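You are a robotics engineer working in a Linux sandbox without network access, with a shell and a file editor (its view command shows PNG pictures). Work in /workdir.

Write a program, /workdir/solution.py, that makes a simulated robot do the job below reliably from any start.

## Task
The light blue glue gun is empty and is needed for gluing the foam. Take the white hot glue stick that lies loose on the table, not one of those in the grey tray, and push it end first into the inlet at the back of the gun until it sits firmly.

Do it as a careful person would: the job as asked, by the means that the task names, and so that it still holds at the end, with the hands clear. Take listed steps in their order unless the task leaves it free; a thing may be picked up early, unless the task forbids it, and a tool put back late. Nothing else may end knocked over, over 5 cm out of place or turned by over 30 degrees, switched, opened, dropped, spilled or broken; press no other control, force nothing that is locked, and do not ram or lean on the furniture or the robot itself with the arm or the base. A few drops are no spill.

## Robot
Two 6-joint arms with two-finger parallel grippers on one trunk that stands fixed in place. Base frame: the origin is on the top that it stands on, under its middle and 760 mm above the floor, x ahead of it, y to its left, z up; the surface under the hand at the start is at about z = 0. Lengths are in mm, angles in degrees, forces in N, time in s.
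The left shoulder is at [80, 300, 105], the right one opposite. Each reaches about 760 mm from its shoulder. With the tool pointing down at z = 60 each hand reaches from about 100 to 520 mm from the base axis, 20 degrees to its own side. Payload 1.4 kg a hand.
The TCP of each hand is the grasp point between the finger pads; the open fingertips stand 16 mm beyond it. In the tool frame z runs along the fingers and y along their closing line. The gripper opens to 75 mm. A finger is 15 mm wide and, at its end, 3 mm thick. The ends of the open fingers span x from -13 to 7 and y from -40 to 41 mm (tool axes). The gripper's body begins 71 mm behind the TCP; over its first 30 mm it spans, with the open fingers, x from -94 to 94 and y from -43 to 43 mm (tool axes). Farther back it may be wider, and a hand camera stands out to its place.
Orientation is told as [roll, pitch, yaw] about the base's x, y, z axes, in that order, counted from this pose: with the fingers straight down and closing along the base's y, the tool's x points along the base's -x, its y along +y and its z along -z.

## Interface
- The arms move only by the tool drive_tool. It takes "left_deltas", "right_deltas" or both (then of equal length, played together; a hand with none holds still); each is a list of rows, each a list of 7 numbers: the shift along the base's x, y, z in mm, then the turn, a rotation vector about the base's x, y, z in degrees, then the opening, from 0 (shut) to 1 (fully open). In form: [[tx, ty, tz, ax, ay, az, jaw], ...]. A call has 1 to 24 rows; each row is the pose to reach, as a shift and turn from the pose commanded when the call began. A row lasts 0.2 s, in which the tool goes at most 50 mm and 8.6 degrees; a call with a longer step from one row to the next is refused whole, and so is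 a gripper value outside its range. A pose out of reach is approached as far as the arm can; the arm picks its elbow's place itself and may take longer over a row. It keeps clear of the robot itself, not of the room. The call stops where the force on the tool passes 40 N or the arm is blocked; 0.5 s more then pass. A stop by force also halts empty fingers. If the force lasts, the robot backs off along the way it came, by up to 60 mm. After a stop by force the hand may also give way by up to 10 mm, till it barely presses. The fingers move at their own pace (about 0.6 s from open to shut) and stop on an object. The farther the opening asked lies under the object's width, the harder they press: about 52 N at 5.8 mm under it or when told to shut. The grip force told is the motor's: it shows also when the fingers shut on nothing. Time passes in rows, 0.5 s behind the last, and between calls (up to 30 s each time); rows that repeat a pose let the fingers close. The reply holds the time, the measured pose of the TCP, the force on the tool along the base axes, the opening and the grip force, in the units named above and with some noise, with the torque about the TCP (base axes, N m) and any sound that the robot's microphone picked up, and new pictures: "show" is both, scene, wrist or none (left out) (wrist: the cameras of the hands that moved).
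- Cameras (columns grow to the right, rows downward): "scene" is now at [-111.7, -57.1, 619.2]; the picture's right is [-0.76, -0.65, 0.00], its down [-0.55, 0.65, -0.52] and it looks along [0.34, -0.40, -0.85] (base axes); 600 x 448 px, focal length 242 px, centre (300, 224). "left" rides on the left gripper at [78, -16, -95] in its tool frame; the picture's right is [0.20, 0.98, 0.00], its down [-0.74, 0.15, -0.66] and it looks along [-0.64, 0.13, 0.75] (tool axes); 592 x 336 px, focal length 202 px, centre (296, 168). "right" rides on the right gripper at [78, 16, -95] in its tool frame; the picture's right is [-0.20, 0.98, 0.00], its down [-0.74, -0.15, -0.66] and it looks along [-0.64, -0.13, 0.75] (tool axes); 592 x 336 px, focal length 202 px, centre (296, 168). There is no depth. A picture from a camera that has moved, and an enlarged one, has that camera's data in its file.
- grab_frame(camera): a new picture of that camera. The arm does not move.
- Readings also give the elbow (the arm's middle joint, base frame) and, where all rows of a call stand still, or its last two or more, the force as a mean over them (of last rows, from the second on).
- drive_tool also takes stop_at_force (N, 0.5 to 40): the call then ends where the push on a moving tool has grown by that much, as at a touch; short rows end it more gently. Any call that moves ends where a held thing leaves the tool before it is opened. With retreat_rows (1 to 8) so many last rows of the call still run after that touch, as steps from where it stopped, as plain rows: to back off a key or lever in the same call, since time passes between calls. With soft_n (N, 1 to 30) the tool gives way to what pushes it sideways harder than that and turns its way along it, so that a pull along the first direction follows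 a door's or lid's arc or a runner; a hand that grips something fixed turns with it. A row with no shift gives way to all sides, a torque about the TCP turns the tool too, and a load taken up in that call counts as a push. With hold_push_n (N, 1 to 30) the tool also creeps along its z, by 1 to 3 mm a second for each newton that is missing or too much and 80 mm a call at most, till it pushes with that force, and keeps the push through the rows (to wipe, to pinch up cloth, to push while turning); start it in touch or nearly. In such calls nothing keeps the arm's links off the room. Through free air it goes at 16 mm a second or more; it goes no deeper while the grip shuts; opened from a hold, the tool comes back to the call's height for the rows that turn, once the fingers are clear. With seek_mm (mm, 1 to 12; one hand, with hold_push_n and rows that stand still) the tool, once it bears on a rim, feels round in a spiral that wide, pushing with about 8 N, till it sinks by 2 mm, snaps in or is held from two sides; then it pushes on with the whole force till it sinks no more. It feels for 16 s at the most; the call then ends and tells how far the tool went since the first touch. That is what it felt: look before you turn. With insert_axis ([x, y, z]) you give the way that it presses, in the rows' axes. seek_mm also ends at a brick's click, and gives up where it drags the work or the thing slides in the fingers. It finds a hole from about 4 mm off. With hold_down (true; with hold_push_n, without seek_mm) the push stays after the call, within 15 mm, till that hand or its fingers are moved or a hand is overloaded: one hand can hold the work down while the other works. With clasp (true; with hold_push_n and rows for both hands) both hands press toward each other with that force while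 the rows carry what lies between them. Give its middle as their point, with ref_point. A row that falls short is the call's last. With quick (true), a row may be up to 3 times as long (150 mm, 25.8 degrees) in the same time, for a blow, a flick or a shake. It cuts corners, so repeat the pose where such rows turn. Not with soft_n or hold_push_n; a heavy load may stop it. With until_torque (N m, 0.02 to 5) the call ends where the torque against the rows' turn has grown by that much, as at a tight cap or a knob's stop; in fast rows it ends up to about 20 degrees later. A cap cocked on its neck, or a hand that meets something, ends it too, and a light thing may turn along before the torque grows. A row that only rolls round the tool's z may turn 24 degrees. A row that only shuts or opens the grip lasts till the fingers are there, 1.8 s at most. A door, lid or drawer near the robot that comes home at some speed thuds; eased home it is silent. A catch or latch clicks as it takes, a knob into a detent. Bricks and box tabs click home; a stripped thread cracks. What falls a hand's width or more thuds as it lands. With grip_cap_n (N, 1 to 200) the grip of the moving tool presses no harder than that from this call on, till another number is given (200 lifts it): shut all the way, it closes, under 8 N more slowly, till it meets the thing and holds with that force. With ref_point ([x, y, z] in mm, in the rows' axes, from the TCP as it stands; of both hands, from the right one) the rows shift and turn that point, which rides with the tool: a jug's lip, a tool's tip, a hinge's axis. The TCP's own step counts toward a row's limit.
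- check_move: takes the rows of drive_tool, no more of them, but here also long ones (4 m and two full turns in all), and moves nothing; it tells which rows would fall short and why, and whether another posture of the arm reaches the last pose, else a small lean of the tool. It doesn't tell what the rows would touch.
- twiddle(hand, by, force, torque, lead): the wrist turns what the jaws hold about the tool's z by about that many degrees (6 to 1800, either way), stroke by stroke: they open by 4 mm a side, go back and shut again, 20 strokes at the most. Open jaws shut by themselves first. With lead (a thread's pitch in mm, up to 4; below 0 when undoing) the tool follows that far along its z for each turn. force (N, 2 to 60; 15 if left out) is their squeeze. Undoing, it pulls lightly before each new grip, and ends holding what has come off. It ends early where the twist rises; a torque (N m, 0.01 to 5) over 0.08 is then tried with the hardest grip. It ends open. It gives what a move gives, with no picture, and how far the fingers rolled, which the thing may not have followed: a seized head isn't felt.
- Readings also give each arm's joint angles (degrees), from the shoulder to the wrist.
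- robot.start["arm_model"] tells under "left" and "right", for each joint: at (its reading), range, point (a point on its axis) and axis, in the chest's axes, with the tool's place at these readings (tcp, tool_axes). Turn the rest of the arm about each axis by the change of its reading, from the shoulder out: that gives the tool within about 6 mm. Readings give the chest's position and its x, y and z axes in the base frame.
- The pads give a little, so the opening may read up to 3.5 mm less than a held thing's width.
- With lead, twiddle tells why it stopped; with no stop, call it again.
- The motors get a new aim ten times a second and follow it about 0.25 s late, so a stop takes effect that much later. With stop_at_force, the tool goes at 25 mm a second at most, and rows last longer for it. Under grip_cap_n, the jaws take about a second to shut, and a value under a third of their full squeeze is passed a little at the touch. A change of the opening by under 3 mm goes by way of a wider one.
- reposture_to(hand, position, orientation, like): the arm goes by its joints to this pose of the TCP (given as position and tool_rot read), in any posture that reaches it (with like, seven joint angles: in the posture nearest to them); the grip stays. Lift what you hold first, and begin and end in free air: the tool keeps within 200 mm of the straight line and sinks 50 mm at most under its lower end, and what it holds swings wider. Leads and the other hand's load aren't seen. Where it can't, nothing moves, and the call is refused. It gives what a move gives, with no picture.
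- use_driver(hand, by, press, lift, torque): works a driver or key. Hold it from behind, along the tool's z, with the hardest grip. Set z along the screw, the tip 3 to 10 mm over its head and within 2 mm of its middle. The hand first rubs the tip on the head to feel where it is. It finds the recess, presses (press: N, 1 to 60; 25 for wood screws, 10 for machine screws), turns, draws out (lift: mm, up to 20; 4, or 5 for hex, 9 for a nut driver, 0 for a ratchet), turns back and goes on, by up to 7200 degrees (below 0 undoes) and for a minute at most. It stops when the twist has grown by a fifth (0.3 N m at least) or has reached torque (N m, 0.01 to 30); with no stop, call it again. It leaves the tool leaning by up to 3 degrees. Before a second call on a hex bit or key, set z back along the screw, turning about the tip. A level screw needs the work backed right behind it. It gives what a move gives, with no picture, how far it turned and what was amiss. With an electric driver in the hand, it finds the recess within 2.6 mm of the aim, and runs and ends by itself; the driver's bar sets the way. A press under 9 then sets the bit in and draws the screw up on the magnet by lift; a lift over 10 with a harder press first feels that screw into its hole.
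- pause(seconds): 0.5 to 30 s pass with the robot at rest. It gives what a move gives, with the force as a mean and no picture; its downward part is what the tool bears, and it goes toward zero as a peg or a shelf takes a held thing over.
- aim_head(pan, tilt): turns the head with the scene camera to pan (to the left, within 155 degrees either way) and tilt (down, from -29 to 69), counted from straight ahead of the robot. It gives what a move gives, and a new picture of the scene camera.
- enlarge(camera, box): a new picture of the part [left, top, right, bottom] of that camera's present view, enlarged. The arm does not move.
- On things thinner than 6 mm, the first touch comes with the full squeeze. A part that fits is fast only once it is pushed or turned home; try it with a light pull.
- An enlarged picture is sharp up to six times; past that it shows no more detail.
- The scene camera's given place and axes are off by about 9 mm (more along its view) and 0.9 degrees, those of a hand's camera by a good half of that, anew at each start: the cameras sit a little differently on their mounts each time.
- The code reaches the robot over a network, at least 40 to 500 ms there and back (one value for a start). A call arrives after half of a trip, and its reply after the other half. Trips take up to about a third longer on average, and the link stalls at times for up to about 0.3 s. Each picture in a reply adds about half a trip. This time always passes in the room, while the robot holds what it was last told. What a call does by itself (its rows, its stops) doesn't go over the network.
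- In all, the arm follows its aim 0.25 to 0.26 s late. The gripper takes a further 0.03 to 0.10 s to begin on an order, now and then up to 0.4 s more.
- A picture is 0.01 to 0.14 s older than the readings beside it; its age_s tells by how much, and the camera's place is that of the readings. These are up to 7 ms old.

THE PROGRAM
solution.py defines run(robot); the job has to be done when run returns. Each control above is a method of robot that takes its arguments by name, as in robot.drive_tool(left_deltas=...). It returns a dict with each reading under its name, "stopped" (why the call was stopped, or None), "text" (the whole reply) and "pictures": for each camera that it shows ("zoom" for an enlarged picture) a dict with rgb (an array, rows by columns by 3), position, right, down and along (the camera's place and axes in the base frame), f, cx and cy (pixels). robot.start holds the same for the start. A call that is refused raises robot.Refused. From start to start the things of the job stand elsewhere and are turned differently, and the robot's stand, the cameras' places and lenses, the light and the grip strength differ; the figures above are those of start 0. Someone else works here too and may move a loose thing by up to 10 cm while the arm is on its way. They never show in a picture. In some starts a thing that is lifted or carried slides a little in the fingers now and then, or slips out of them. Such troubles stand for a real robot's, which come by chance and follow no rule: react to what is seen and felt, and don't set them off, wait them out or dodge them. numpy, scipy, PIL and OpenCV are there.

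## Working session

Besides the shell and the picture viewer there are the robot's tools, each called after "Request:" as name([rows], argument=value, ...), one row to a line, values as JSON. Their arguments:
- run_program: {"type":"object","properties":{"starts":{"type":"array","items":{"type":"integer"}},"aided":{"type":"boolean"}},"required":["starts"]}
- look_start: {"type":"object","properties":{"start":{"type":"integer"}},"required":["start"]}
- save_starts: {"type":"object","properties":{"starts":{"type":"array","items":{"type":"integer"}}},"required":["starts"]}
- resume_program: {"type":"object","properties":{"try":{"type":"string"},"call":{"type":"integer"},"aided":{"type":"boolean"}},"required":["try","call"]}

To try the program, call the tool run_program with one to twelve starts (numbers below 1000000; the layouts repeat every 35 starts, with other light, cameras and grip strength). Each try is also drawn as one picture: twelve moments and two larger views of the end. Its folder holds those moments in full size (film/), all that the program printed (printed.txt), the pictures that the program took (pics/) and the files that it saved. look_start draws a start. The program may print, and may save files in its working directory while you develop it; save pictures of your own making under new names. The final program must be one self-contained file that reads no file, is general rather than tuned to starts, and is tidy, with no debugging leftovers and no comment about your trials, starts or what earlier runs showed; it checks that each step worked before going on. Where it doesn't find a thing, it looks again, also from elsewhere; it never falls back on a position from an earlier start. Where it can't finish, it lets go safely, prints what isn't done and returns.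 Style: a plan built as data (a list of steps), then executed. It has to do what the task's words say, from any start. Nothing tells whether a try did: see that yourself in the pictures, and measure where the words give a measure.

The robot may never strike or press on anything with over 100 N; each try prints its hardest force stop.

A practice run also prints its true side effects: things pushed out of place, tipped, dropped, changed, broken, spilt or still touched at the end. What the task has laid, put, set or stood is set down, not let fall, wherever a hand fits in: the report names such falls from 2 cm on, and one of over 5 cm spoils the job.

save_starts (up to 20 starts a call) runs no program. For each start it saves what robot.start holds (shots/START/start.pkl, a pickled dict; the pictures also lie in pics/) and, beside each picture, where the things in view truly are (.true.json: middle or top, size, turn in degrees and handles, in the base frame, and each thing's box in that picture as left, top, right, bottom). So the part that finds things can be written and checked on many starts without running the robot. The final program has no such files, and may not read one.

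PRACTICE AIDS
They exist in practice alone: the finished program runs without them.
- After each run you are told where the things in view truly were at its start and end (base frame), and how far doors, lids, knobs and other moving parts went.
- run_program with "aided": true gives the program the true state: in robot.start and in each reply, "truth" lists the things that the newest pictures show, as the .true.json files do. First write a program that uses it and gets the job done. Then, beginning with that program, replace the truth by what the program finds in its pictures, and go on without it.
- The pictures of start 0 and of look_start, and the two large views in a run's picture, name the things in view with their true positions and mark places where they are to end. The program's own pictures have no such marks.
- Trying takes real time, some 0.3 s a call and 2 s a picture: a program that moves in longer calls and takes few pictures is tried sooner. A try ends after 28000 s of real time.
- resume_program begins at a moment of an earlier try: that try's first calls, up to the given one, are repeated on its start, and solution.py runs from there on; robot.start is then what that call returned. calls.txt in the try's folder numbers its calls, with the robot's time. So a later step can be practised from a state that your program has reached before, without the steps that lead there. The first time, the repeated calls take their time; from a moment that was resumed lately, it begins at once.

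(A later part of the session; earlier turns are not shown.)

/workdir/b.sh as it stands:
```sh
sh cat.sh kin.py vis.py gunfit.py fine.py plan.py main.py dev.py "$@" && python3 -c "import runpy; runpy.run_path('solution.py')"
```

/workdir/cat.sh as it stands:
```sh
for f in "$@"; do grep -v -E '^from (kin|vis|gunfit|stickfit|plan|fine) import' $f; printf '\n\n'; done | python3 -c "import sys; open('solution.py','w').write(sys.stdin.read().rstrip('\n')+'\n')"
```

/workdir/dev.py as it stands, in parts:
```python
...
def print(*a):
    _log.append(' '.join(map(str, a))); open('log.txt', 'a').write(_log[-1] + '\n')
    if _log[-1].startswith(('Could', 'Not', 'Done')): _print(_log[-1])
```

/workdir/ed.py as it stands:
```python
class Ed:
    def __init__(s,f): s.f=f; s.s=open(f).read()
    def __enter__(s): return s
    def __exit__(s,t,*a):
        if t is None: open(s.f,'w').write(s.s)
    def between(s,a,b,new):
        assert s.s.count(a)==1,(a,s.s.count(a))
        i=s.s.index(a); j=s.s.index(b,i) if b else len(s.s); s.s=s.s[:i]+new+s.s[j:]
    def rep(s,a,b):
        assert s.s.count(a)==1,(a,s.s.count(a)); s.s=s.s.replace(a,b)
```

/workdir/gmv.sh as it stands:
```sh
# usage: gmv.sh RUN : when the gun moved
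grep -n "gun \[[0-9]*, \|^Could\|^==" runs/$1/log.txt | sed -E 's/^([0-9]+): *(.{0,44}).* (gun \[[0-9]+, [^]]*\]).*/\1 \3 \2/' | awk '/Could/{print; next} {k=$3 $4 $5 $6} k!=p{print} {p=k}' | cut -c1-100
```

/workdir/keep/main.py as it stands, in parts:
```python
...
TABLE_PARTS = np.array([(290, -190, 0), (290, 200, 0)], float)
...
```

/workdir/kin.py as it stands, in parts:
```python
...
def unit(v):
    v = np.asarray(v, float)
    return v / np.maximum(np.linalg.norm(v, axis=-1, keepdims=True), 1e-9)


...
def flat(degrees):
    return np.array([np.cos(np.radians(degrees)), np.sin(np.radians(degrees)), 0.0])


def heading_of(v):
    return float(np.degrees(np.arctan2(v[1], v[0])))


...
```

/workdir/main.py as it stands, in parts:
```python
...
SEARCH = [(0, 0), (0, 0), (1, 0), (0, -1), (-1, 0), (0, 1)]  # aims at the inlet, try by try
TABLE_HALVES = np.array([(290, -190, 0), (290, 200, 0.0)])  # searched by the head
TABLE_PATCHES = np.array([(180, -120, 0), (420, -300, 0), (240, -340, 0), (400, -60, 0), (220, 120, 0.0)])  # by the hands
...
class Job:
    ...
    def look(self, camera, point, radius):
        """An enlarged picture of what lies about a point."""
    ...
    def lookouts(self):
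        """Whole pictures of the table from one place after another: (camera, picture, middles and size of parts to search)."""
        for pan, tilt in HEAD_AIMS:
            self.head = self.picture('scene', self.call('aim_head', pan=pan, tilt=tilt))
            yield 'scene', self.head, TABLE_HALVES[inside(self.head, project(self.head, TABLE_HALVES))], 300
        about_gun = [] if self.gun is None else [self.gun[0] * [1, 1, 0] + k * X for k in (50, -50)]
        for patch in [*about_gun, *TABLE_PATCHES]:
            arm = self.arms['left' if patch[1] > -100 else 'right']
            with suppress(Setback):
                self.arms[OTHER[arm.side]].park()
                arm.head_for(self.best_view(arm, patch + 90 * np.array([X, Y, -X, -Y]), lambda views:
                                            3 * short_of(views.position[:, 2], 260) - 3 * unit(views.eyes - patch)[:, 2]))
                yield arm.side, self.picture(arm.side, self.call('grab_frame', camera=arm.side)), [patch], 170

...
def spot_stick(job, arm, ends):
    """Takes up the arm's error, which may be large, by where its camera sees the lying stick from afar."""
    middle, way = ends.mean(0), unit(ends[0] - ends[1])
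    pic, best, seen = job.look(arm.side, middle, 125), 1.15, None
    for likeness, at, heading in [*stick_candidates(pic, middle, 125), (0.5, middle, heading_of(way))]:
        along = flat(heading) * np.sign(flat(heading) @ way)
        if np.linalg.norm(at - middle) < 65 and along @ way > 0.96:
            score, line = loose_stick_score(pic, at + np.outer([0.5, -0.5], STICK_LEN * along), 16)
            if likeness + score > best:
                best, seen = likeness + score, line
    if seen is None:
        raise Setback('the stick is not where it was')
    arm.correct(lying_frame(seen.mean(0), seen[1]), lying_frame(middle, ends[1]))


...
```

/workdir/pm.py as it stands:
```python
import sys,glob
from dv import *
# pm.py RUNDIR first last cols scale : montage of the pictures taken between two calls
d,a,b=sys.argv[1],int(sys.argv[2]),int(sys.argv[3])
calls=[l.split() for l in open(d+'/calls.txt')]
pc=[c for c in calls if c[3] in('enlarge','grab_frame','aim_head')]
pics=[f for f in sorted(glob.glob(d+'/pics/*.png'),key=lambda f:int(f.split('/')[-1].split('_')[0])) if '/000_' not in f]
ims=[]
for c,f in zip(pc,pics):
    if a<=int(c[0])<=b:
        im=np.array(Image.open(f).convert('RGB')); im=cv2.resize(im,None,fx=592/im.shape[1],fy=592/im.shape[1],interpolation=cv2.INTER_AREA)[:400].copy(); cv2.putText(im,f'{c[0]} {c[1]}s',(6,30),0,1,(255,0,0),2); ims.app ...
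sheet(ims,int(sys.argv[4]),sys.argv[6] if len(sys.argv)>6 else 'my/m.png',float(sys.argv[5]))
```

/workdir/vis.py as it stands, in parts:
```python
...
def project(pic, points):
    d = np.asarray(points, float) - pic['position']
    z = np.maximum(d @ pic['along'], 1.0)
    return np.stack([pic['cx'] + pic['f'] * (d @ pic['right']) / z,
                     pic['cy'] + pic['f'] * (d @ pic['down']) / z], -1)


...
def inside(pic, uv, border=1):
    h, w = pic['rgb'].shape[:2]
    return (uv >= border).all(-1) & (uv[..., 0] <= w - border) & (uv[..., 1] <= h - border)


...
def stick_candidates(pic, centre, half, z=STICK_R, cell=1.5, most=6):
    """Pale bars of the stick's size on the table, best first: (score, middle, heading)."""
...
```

```bash
cd /workdir && cat > e.py <<'EOF'
from ed import Ed
with Ed('main.py') as e:
    e.rep('''    """Takes up the arm's error, which may be large, by where its camera sees the lying stick from afar."""
    middle, way = ends.mean(0), unit(ends[0] - ends[1])
    pic, best, seen = job.look(arm.side, middle, 125), 1.15, None
    for likeness, at, heading in [*stick_candidates(pic, middle, 125), (0.5, middle, heading_of(way))]:
        along = flat(heading) * np.sign(flat(heading) @ way)
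        if np.linalg.norm(at - middle) < 65 and along @ way > 0.96:
''','''    """Takes up the arm's error, which may be large, by where its camera sees the lying stick from afar.

    A stick that is seen far off may have been moved: only once it has been looked for anew is that put down to the arm."""
    middle, way, reach = ends.mean(0), unit(ends[0] - ends[1]), 50 + 15 * min(len(job.poor_eyes), 3)
    pic, best, seen = job.look(arm.side, middle, reach + 60), 1.15, None
    for likeness, at, heading in [*stick_candidates(pic, middle, reach + 60), (0.5, middle, heading_of(way))]:
        along = flat(heading) * np.sign(flat(heading) @ way)
        if np.linalg.norm(at - middle) < reach and along @ way > 0.96:
''')
    e.rep("TABLE_HALVES = np.array([(290, -190, 0), (290, 200, 0.0)])  # searched by the head","TABLE_PARTS = np.array([(290, -190, 0), (150, -60, 0), (290, 200, 0.0)])  # searched by the head")
    e.rep("TABLE_HALVES[inside(self.head, project(self.head, TABLE_HALVES))]","TABLE_PARTS[inside(self.head, project(self.head, TABLE_PARTS))]")
EOF
python3 e.py && sh b.sh && cat sm.py | head -30; cat fl.sh
```

```text
import sys,glob,re
# usage: sm.py RUNPREFIX : one line per try
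for d in sorted(glob.glob(f'runs/{sys.argv[1]}*'),key=lambda d:(d[:8],int(d.split('start')[1]))):
    try: L=open(d+'/log.txt').read().split('\n')
    except Exception: print(d,'no log'); continue
    n=int(d.split('start')[1]); g=lambda w:[l for l in L if l.strip().startswith(w)]
    pk=[re.sub(r"[\[\]',]|\.0","",l.split('pick')[1]).strip() for l in g('pick')]
    cr=[re.findall(r'-?[\d.]+',l)[0] for l in g('creep')]
    guns=re.findall(r'gun \[(\d+), (-?\d+), \d+, (-?\d+)',' '.join(L)); mv=''
    if guns: a,b=[[int(v) for v in guns[k]] for k in (0,-1)]; mv=f'gun moved {((a[0]-b[0])**2+(a[1]-b[1])**2)**.5:.0f} turn {(b[2]-a[2]+180)%360-180}'
    dp=[l.strip()[6:].split(' gun')[0].split(' stick')[0].replace('np.float64','')[:14] for l in g('depth')]
    ing=re.findall(r'\] D (\S+)',' '.join(L)); t=re.findall(r'call (\d+), t ([\d.]+), real (\d+)',' '.join(L))
    print(d[5:],f'L{n%35}','pick',pk,'creep',' '.join(cr),mv,'depth',dp,'true',ing[-1] if ing else None,'calls/t/real',*t[-1], '|', L[-2][:9])
    for l in g('Could')+g('Traceback'): print('      ',l[10:120])
# usage: fl.sh RUN : compact feed log
grep -E "^    view|stick off|creep|Could" runs/$1*/log.txt | uniq | sed -E 's/ (gun|stick) \[-?[0-9]+, [^]]*\]//g; s/ +/ /g; s/\[ /[/g; s/ D .*//; s/ stick off ([0-9.]+) tip /(\1)/; s/ way \[[^]]*\]//; s/ in-gun \[[^]]*\]//; s/Could not//; s/\. / /g' | awk '{printf "%s ", $0} /creep|:/{print ""}' | cut -c1-${2:-420}
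```

Request:
run_program(starts=[1016,1031,1013,1022,1034], aided=true)

```text
start 1016: the program ran to its end; ended at 178 s after 127 calls; force stops 0; side effects: none; picture: runs/045_start1016/film.png
truly, at the start (base frame, mm): glue gun inlet top [283.0, -183.0, 69.0], turned -91.0 degrees; bamboo board middle [311.0, 284.0, 8.0], turned -97.0 degrees; glue gun plug middle [508.0, -370.0, 45.0], turned -90.0 degrees; glue gun cord middle [296.0, -347.0, 6.0]; long foam slab middle [515.0, 270.0, 11.0], turned -96.0 degrees; glue gun middle [274.0, -200.0, 53.0], turned 62.0 degrees; glue gun trigger middle [278.0, -193.0, 29.0], turned to -0.0 degrees (shut 0.0, open 24.0); card fence middle [250.0, 300.0, 16.0], turned -126.0 degrees; pen cap middle [490.0, -167.0, 10.0], turned 179.0 degrees; felt pen middle [251.0, 237.0, 21.0], turned -37.0 degrees; foam crumb middle [458.0, 152.0, 3.0], turned -75.0 degrees; pen cap middle [520.0, -171.0, 10.0], turned 180.0 degrees; craft chick middle [531.0, 436.0, 38.0], turned -104.0 degrees; socket switch middle [587.0, -370.0, 38.0], turned to -11.0 degrees (shut -11.0, open 11.0); pen cap middle [550.0, -167.0, 10.0], turned -180.0 degrees; hot glue stick middle [396.0, -87.0, 7.0], turned -4.0 degrees
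truly, at the end (base frame, mm): hot glue stick middle [265.0, -223.0, 97.0], turned 123.0 degrees; glue gun inlet top [285.0, -186.0, 69.0], turned -92.0 degrees; glue gun middle [276.0, -202.0, 53.0], turned 61.0 degrees; glue gun trigger middle [280.0, -195.0, 29.0], turned to -0.0 degrees (shut 0.0, open 24.0); glue gun cord middle [296.0, -347.0, 6.0]; card fence middle [250.0, 300.0, 16.0], turned -126.0 degrees; felt pen middle [251.0, 237.0, 21.0], turned -37.0 degrees; bamboo board middle [311.0, 284.0, 8.0], turned -97.0 degrees; pen cap middle [204.0, 174.0, 22.0], turned -37.0 degrees; wire stand middle [306.0, -147.0, 9.0], turned to -0.0 degrees (shut 0.0, open 125.0)
truly, parts that move: glue gun trigger turns from 0 (shut) to 24 (open) degrees: -0 at the start, -0 to -0 on the way, -0 at the end; socket switch turns from -11 (shut) to 11 (open) degrees: -11 at the start, -11 to -11 on the way, -11 at the end; wire stand turns from 0 (shut) to 125 (open) degrees: -0 at the start, -0 to -0 on the way, -0 at the end
Done: the stick sits firmly in the gun.

start 1031: the program ran to its end; ended at 196 s after 122 calls; force stops 0; side effects: none; picture: runs/045_start1031/film.png
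truly, at the start (base frame, mm): glue gun inlet top [315.0, -240.0, 69.0], turned -90.0 degrees; glue gun middle [307.0, -257.0, 53.0], turned 63.0 degrees; glue gun trigger middle [311.0, -250.0, 29.0], turned to -0.0 degrees (shut 0.0, open 24.0); bamboo board middle [361.0, 234.0, 8.0], turned -97.0 degrees; card fence middle [300.0, 250.0, 16.0], turned -126.0 degrees; wire stand middle [336.0, -201.0, 9.0], turned to -0.0 degrees (shut 0.0, open 125.0); glue gun cord middle [345.0, -401.0, 6.0]; felt pen middle [301.0, 187.0, 21.0], turned -37.0 degrees; pen cap middle [540.0, -217.0, 10.0], turned 179.0 degrees; foam crumb middle [545.0, 348.0, 3.0], turned -25.0 degrees; hot glue stick middle [430.0, -135.0, 7.0], turned -5.0 degrees; hot glue stick middle [446.0, -137.0, 7.0], turned -4.0 degrees; glue stick tray middle [455.0, -135.0, 8.0], turned -94.0 degrees; hot glue stick middle [462.0, -135.0, 7.0], turned -3.0 degrees; hot glue stick middle [478.0, -137.0, 7.0], turned -5.0 degrees; long foam slab middle [565.0, 220.0, 11.0], turned -96.0 degrees
truly, at the end (base frame, mm): hot glue stick middle [298.0, -279.0, 97.0], turned 160.0 degrees; glue gun inlet top [318.0, -242.0, 69.0], turned -90.0 degrees; glue gun middle [309.0, -258.0, 53.0], turned 62.0 degrees; glue gun trigger middle [313.0, -251.0, 29.0], turned to -0.0 degrees (shut 0.0, open 24.0); wire stand middle [338.0, -203.0, 9.0], turned to -0.0 degrees (shut 0.0, open 125.0); card fence middle [300.0, 250.0, 16.0], turned -126.0 degrees; glue gun cord middle [345.0, -401.0, 6.0]; felt pen middle [301.0, 187.0, 21.0], turned -37.0 degrees; bamboo board middle [361.0, 234.0, 8.0], turned -97.0 degrees; ruler middle [212.0, -140.0, 1.0], turned -87.0 degrees; pen cap middle [254.0, 124.0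, 22.0], turned -37.0 degrees
truly, parts that move: glue gun trigger turns from 0 (shut) to 24 (open) degrees: -0 at the start, -0 to -0 on the way, -0 at the end; wire stand turns from 0 (shut) to 125 (open) degrees: -0 at the start, -0 to 0.1 on the way, -0 at the end
Done: the stick sits firmly in the gun.

start 1013: the program ran to its end; ended at 183 s after 144 calls; force stops 0; side effects: none; picture: runs/045_start1013/film.png
truly, at the start (base frame, mm): glue gun inlet top [323.0, -232.0, 69.0], turned -69.0 degrees; glue gun middle [321.0, -251.0, 53.0], turned 83.0 degrees; glue gun trigger middle [322.0, -243.0, 29.0], turned to -0.0 degrees (shut 0.0, open 24.0); bamboo board middle [361.0, 234.0, 8.0], turned -97.0 degrees; card fence middle [300.0, 250.0, 16.0], turned -126.0 degrees; glue gun cord middle [349.0, -394.0, 6.0]; wire stand middle [328.0, -188.0, 9.0], turned to -0.0 degrees (shut 0.0, open 125.0); felt pen middle [301.0, 187.0, 21.0], turned -37.0 degrees; pen cap middle [540.0, -217.0, 10.0], turned 179.0 degrees; foam crumb middle [545.0, 348.0, 3.0], turned -25.0 degrees; hot glue stick middle [430.0, -135.0, 7.0], turned -5.0 degrees; hot glue stick middle [446.0, -137.0, 7.0], turned -4.0 degrees; glue stick tray middle [455.0, -135.0, 8.0], turned -94.0 degrees; hot glue stick middle [462.0, -135.0, 7.0], turned -3.0 degrees; hot glue stick middle [478.0, -137.0, 7.0], turned -5.0 degrees; glue gun plug middle [558.0, -420.0, 45.0], turned -90.0 degrees
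truly, at the end (base frame, mm): hot glue stick middle [319.0, -271.0, 98.0], turned 113.0 degrees; glue gun inlet top [322.0, -230.0, 69.0], turned -67.0 degrees; glue gun middle [320.0, -248.0, 53.0], turned 85.0 degrees; glue gun trigger middle [321.0, -240.0, 29.0], turned to -0.0 degrees (shut 0.0, open 24.0); card fence middle [300.0, 250.0, 16.0], turned -126.0 degrees; felt pen middle [301.0, 187.0, 21.0], turned -37.0 degrees; wire stand middle [326.0, -185.0, 9.0], turned to -0.0 degrees (shut 0.0, open 125.0); bamboo board middle [361.0, 234.0, 8.0], turned -97.0 degrees; glue gun cord middle [351.0, -393.0, 6.0]; pen cap middle [254.0, 124.0, 22.0], turned -37.0 degrees
truly, parts that move: glue gun trigger turns from 0 (shut) to 24 (open) degrees: -0 at the start, -0 to -0 on the way, -0 at the end; wire stand turns from 0 (shut) to 125 (open) degrees: -0 at the start, -0 to -0 on the way, -0 at the end; socket switch turns from -11 (shut) to 11 (open) degrees: -11 at the start, -11 to -11 on the way, -11 at the end
Done: the stick sits firmly in the gun.

start 1022: the program ran to its end; ended at 216 s after 139 calls; force stops 0; side effects: none; picture: runs/045_start1022/film.png
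truly, at the start (base frame, mm): glue gun inlet top [234.0, -147.0, 69.0], turned -80.0 degrees; bamboo board middle [311.0, 284.0, 8.0], turned -97.0 degrees; long foam slab middle [515.0, 270.0, 11.0], turned -96.0 degrees; glue gun plug middle [508.0, -370.0, 45.0], turned -90.0 degrees; glue gun cord middle [298.0, -346.0, 6.0]; card fence middle [250.0, 300.0, 16.0], turned -126.0 degrees; felt pen middle [251.0, 237.0, 21.0], turned -37.0 degrees; foam crumb middle [458.0, 152.0, 3.0], turned -75.0 degrees; pen cap middle [490.0, -167.0, 10.0], turned 179.0 degrees; pen cap middle [520.0, -171.0, 10.0], turned 180.0 degrees; socket switch middle [587.0, -370.0, 38.0], turned to -11.0 degrees (shut -11.0, open 11.0); glue gun middle [228.0, -165.0, 53.0], turned 73.0 degrees; pen cap middle [550.0, -167.0, 10.0], turned -180.0 degrees; foam wing middle [610.0, 346.0, 5.0], turned -110.0 degrees; glue gun trigger middle [231.0, -157.0, 29.0], turned to -0.0 degrees (shut 0.0, open 24.0); foam wing middle [617.0, 311.0, 5.0], turned 75.0 degrees
truly, at the end (base frame, mm): hot glue stick middle [226.0, -189.0, 97.0], turned 100.0 degrees; glue gun inlet top [238.0, -149.0, 69.0], turned -80.0 degrees; card fence middle [250.0, 300.0, 16.0], turned -126.0 degrees; felt pen middle [251.0, 237.0, 21.0], turned -37.0 degrees; bamboo board middle [311.0, 284.0, 8.0], turned -97.0 degrees; glue gun middle [232.0, -167.0, 53.0], turned 73.0 degrees; pen cap middle [204.0, 174.0, 22.0], turned -37.0 degrees; glue gun trigger middle [235.0, -159.0, 29.0], turned to -0.0 degrees (shut 0.0, open 24.0); glue gun cord middle [298.0, -346.0, 6.0]
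truly, parts that move: socket switch turns from -11 (shut) to 11 (open) degrees: -11 at the start, -11 to -11 on the way, -11 at the end; glue gun trigger turns from 0 (shut) to 24 (open) degrees: -0 at the start, -0 to -0 on the way, -0 at the end; wire stand turns from 0 (shut) to 125 (open) degrees: -0 at the start, -0 to 0.1 on the way, -0 at the end
Done: the stick sits firmly in the gun.

start 1034: the program ran to its end; ended at 217 s after 160 calls; force stops 0; side effects: none; picture: runs/045_start1034/film.png
truly, at the start (base frame, mm): glue gun inlet top [239.0, -197.0, 69.0], turned -143.0 degrees; bamboo board middle [311.0, 284.0, 8.0], turned -97.0 degrees; glue gun plug middle [508.0, -370.0, 45.0], turned -90.0 degrees; glue gun cord middle [292.0, -336.0, 6.0]; long foam slab middle [515.0, 270.0, 11.0], turned -96.0 degrees; card fence middle [250.0, 300.0, 16.0], turned -126.0 degrees; pen cap middle [490.0, -167.0, 10.0], turned 179.0 degrees; felt pen middle [251.0, 237.0, 21.0], turned -37.0 degrees; foam crumb middle [458.0, 152.0, 3.0], turned -75.0 degrees; pen cap middle [520.0, -171.0, 10.0], turned 180.0 degrees; glue gun middle [221.0, -200.0, 53.0], turned 10.0 degrees; craft chick middle [531.0, 436.0, 38.0], turned -104.0 degrees; socket switch middle [587.0, -370.0, 38.0], turned to -11.0 degrees (shut -11.0, open 11.0); pen cap middle [550.0, -167.0, 10.0], turned -180.0 degrees; hot glue stick middle [396.0, -87.0, 7.0], turned -4.0 degrees; hot glue stick middle [428.0, -87.0, 7.0], turned -5.0 degrees
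truly, at the end (base frame, mm): hot glue stick middle [210.0, -202.0, 98.0], turned -79.0 degrees; glue gun inlet top [250.0, -194.0, 69.0], turned -142.0 degrees; glue gun middle [232.0, -197.0, 53.0], turned 10.0 degrees; card fence middle [250.0, 300.0, 16.0], turned -126.0 degrees; felt pen middle [251.0, 237.0, 21.0], turned -37.0 degrees; glue gun trigger middle [240.0, -196.0, 29.0], turned to -0.0 degrees (shut 0.0, open 24.0); bamboo board middle [311.0, 284.0, 8.0], turned -97.0 degrees; pen cap middle [204.0, 174.0, 22.0], turned -37.0 degrees; glue gun cord middle [294.0, -336.0, 6.0]; wire stand middle [294.0, -186.0, 9.0], turned to -0.0 degrees (shut 0.0, open 125.0)
truly, parts that move: socket switch turns from -11 (shut) to 11 (open) degrees: -11 at the start, -11 to -11 on the way, -11 at the end; glue gun trigger turns from 0 (shut) to 24 (open) degrees: -0 at the start, -0 to -0 on the way, -0 at the end; wire stand turns from 0 (shut) to 125 (open) degrees: -0 at the start, -0 to -0 on the way, -0 at the end
Done: the stick sits firmly in the gun.
```

```bash
cd /workdir && python3 sm.py 045 | cut -c1-220; for s in 1016 1031; do echo == $s; grep -E '^    (down|push)' runs/045_start$s/log.txt | sed -E 's/ +/ /g' | cut -c1-70; done; grep -m3 spot runs/045_start1022/log.txt | cut -c1-150; grep -m3 -E '^    pick|bias' runs/045_start1022/log.txt
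```

```text
045_start1013 L33 pick ['1.3 r 16 48 8', '1.3 r 16 48 8'] creep 7.8 27.4 gun moved 3 turn 2 depth ['1 41.7'] true 41.2 calls/t/real 143 180.0 250 | Done: the
045_start1016 L1 pick ['0.3 l -8 48 0', '0.3 l -8 48 0'] creep 7.1 26.7 gun moved 3 turn -1 depth ['1 40.1'] true 41.0 calls/t/real 126 175.8 230 | Done: the
045_start1022 L7 pick ['7.7 l -8 48 24', '1.3 l 0 44 -16', '2.9 l -8 44 -24'] creep 7.9 26. gun moved 4 turn 0 depth ['1 40.0'] true 41.2 calls/t/real 138 211.5 266 | Done: the
045_start1031 L16 pick ['1.6 l -16 44 0', '1.6 l -16 44 0'] creep 7.8 26.5 gun moved 2 turn -1 depth ['1 40.9'] true 41.0 calls/t/real 121 192.6 240 | Done: the
045_start1034 L19 pick ['0 l 0 48 0', '0 l 0 48 0'] creep 8.3 25.7 gun moved 11 turn 0 depth ['1 None', '1 41.7'] true 41.5 calls/t/real 156 205.2 292 | Done: the
== 1016
 down [ 99.4 -92.3 19. ] [0.3 0.1 1.2]
 down [100.3 -92.2 18.3] [ 0.7 -2.2 7.5]
 push [-54.1 -1.7 0. ] F [-5.3 -0.8 2.6] H [71.2 -2.3 7.3] 6.0
 push [-49. -2.3 -0.6] F [-7.3 -0.1 2.7] H [71.3 -2.3 7.3] 6.0
 push [-44.8 -2.6 -0.3] F [-10.8 2. 3.8] H [71.5 -2.4 7.5] 6.0
 push [-42.1 -2.7 0.2] F [-20.6 4. 7.9] H [72.1 -2.5 7.8] 6.0
 push [-40.1 -3.6 -0.7] F [-24.8 7.7 10.8] H [72.9 -3.2 8.3] 6.0
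 push [-38.6 -3.6 -1.4] F [-31.8 8.7 15.7] H [73.4 -3.4 8.6] 6.0
 push [-47.5 -3. 0.3] F [ 0.9 -0.6 1.3] H [71.1 -2.5 7.2] 6.0
== 1031
 down [ 122.4 -151.1 18.4] [-0.9 4.7 0. ]
 down [ 122.1 -150.7 17.5] [ 1.4 -4. 8.3]
 push [-52.4 -1.5 5.8] F [-5.8 -0.9 2.9] H [73.8 0. 6.9] 5.6
 push [-47.2 -2. 6.7] F [-10.4 1.2 4.9] H [74.9 -0.6 7.6] 5.6
 push [-41.6 -2.5 6.2] F [-17. 2.3 8.4] H [76.4 -1.1 8.2] 5.6
 push [-37.4 -3. 7.2] F [-22.7 4.9 9.3] H [77. -1.4 8.5] 5.6
 push [-33.3 -2. 6.3] F [-28.8 8.2 12.1] H [77.3 -1.3 8.5] 5.6
 push [-32. -2.6 6.9] F [-34.3 5.7 15. ] H [78.2 -1.8 9.1] 5.6
 push [-45.6 -1.6 4.7] F [ 2. -0.8 2.5] H [73.9 -0.7 6.8] 5.6
    #7 spot [(1.0, [1.0, -51.0], 93.0), (0.56, [109.0, 2.0], 99.0), (0.38, [-6.0, 78.0], 87.0)]
    pick 7.7 l -8 48 24
    pick 1.3 l 0 44 -16
    bias left [ 0.  54.1  0. ] [ 0.   0.  -1.5]
```

```bash
cd /workdir && for d in runs/044_start1031 runs/043_start1016; do python3 - $d <<'EOF'
import sys
c=[l.split() for l in open(sys.argv[1]+'/calls.txt')]
s='';t=0
for x in c:
    dt=float(x[1])-t; t=float(x[1])
    s+= (f' {x[0]}:' if x[3]!='drive_tool' and s[-1:]!='e' and s[-1:]!='H' else '')+({'enlarge':'e','aim_head':'H','grab_frame':'g'}.get(x[3]) or f' {dt:.1f}')
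print(s[:260],'...',s[-420:])
EOF
done
```

```text
 3.2 3.2 3:g 4:g 5:HeeHee 7.4 12:e 5.6 1.2 15:e 1.6 1.3 18:e 1.5 1.2 1.2 2.1 1.5 1.4 1.7 2.0 27:e 3.9 29:ee 3.5 1.2 5.0 34:eee 2.0 1.3 1.2 40:ee 1.8 1.3 1.2 45:ee 1.7 1.3 49:ee 1.8 52:ee 1.7 55:ee 1.9 58:ee 1.7 61:ee 1.8 64:ee 1.7 67:ee 1.9 70:ee 1.8 73:ee 1.9 ... .5 1.4 1.7 2.0 27:e 3.9 29:ee 3.5 1.2 5.0 34:eee 2.0 1.3 1.2 40:ee 1.8 1.3 1.2 45:ee 1.7 1.3 49:ee 1.8 52:ee 1.7 55:ee 1.9 58:ee 1.7 61:ee 1.8 64:ee 1.7 67:ee 1.9 70:ee 1.8 73:ee 1.9 76:ee 1.8 79:ee 1.8 82:ee 2.1 85:e 1.8 87:e 1.8 89:e 1.8 91:e 1.7 93:e 2.2 1.7 5.0 5.9 1.2 8.1 100:e 1.7 102:e 4.2 1.2 105:e 1.8 1.7 1.9 3.1 110:e 4.6 1.4 113:e 1.9 1.2 1.7 1.8 1.7 1.7 1.7 1.7 1.5 1.5 1.5 1.9 1.9 1.9 1.9 4.6 5.3 131:Heee
 3.1 3.0 3:g 4:g 5:HeeHee 7.3 12:e 5.2 1.1 15:e 1.5 1.1 1.2 19:e 1.4 1.8 1.4 1.5 1.7 25:e 3.6 27:ee 3.2 1.4 1.1 4.1 33:eee 2.0 1.1 1.2 39:ee 1.7 1.1 1.2 44:ee 1.6 1.1 1.2 49:ee 1.5 52:ee 1.5 55:ee 1.5 58:ee 1.6 61:ee 1.7 64:ee 1.7 67:ee 1.7 70:ee 1.7 73:ee 1.6 ... .3 1.1 1.2 4.7 152:eee 2.0 1.1 1.1 158:ee 1.7 1.1 1.2 163:ee 1.6 1.2 167:ee 1.6 170:ee 1.7 173:ee 1.7 176:ee 1.6 179:ee 1.8 182:ee 1.7 185:ee 1.6 188:ee 1.6 191:ee 1.5 194:ee 1.8 197:ee 1.7 200:ee 1.7 203:ee 1.9 206:e 1.6 208:e 1.5 210:e 1.5 212:e 1.6 214:e 1.3 216:e 1.8 1.7 4.7 5.4 7.0 222:e 4.1 1.2 225:e 1.6 1.2 1.5 1.7 3.1 231:e 4.6 1.2 234:e 1.6 1.7 1.7 1.6 1.5 1.6 1.5 1.4 1.4 1.4 1.8 1.5 1.8 1.8 3.4 4.8 251:Heee
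```

```bash
cd /workdir && sh cat.sh kin.py vis.py gunfit.py fine.py plan.py main.py && python3 -c "import runpy; runpy.run_path('solution.py')" && cp solution.py keep9/solution_046.py && diff keep9/solution_042.py solution.py | grep -c '^[<>]' && grep -c -E 'DEV|pickle|truth|open\(' solution.py; python3 -c "print([250005+k for k in (7,33,16,1,19,13,21,11,20,25,2,17)], 250005%35)"
```

```text
16
0
[250012, 250038, 250021, 250006, 250024, 250018, 250026, 250016, 250025, 250030, 250007, 250022] 0
```

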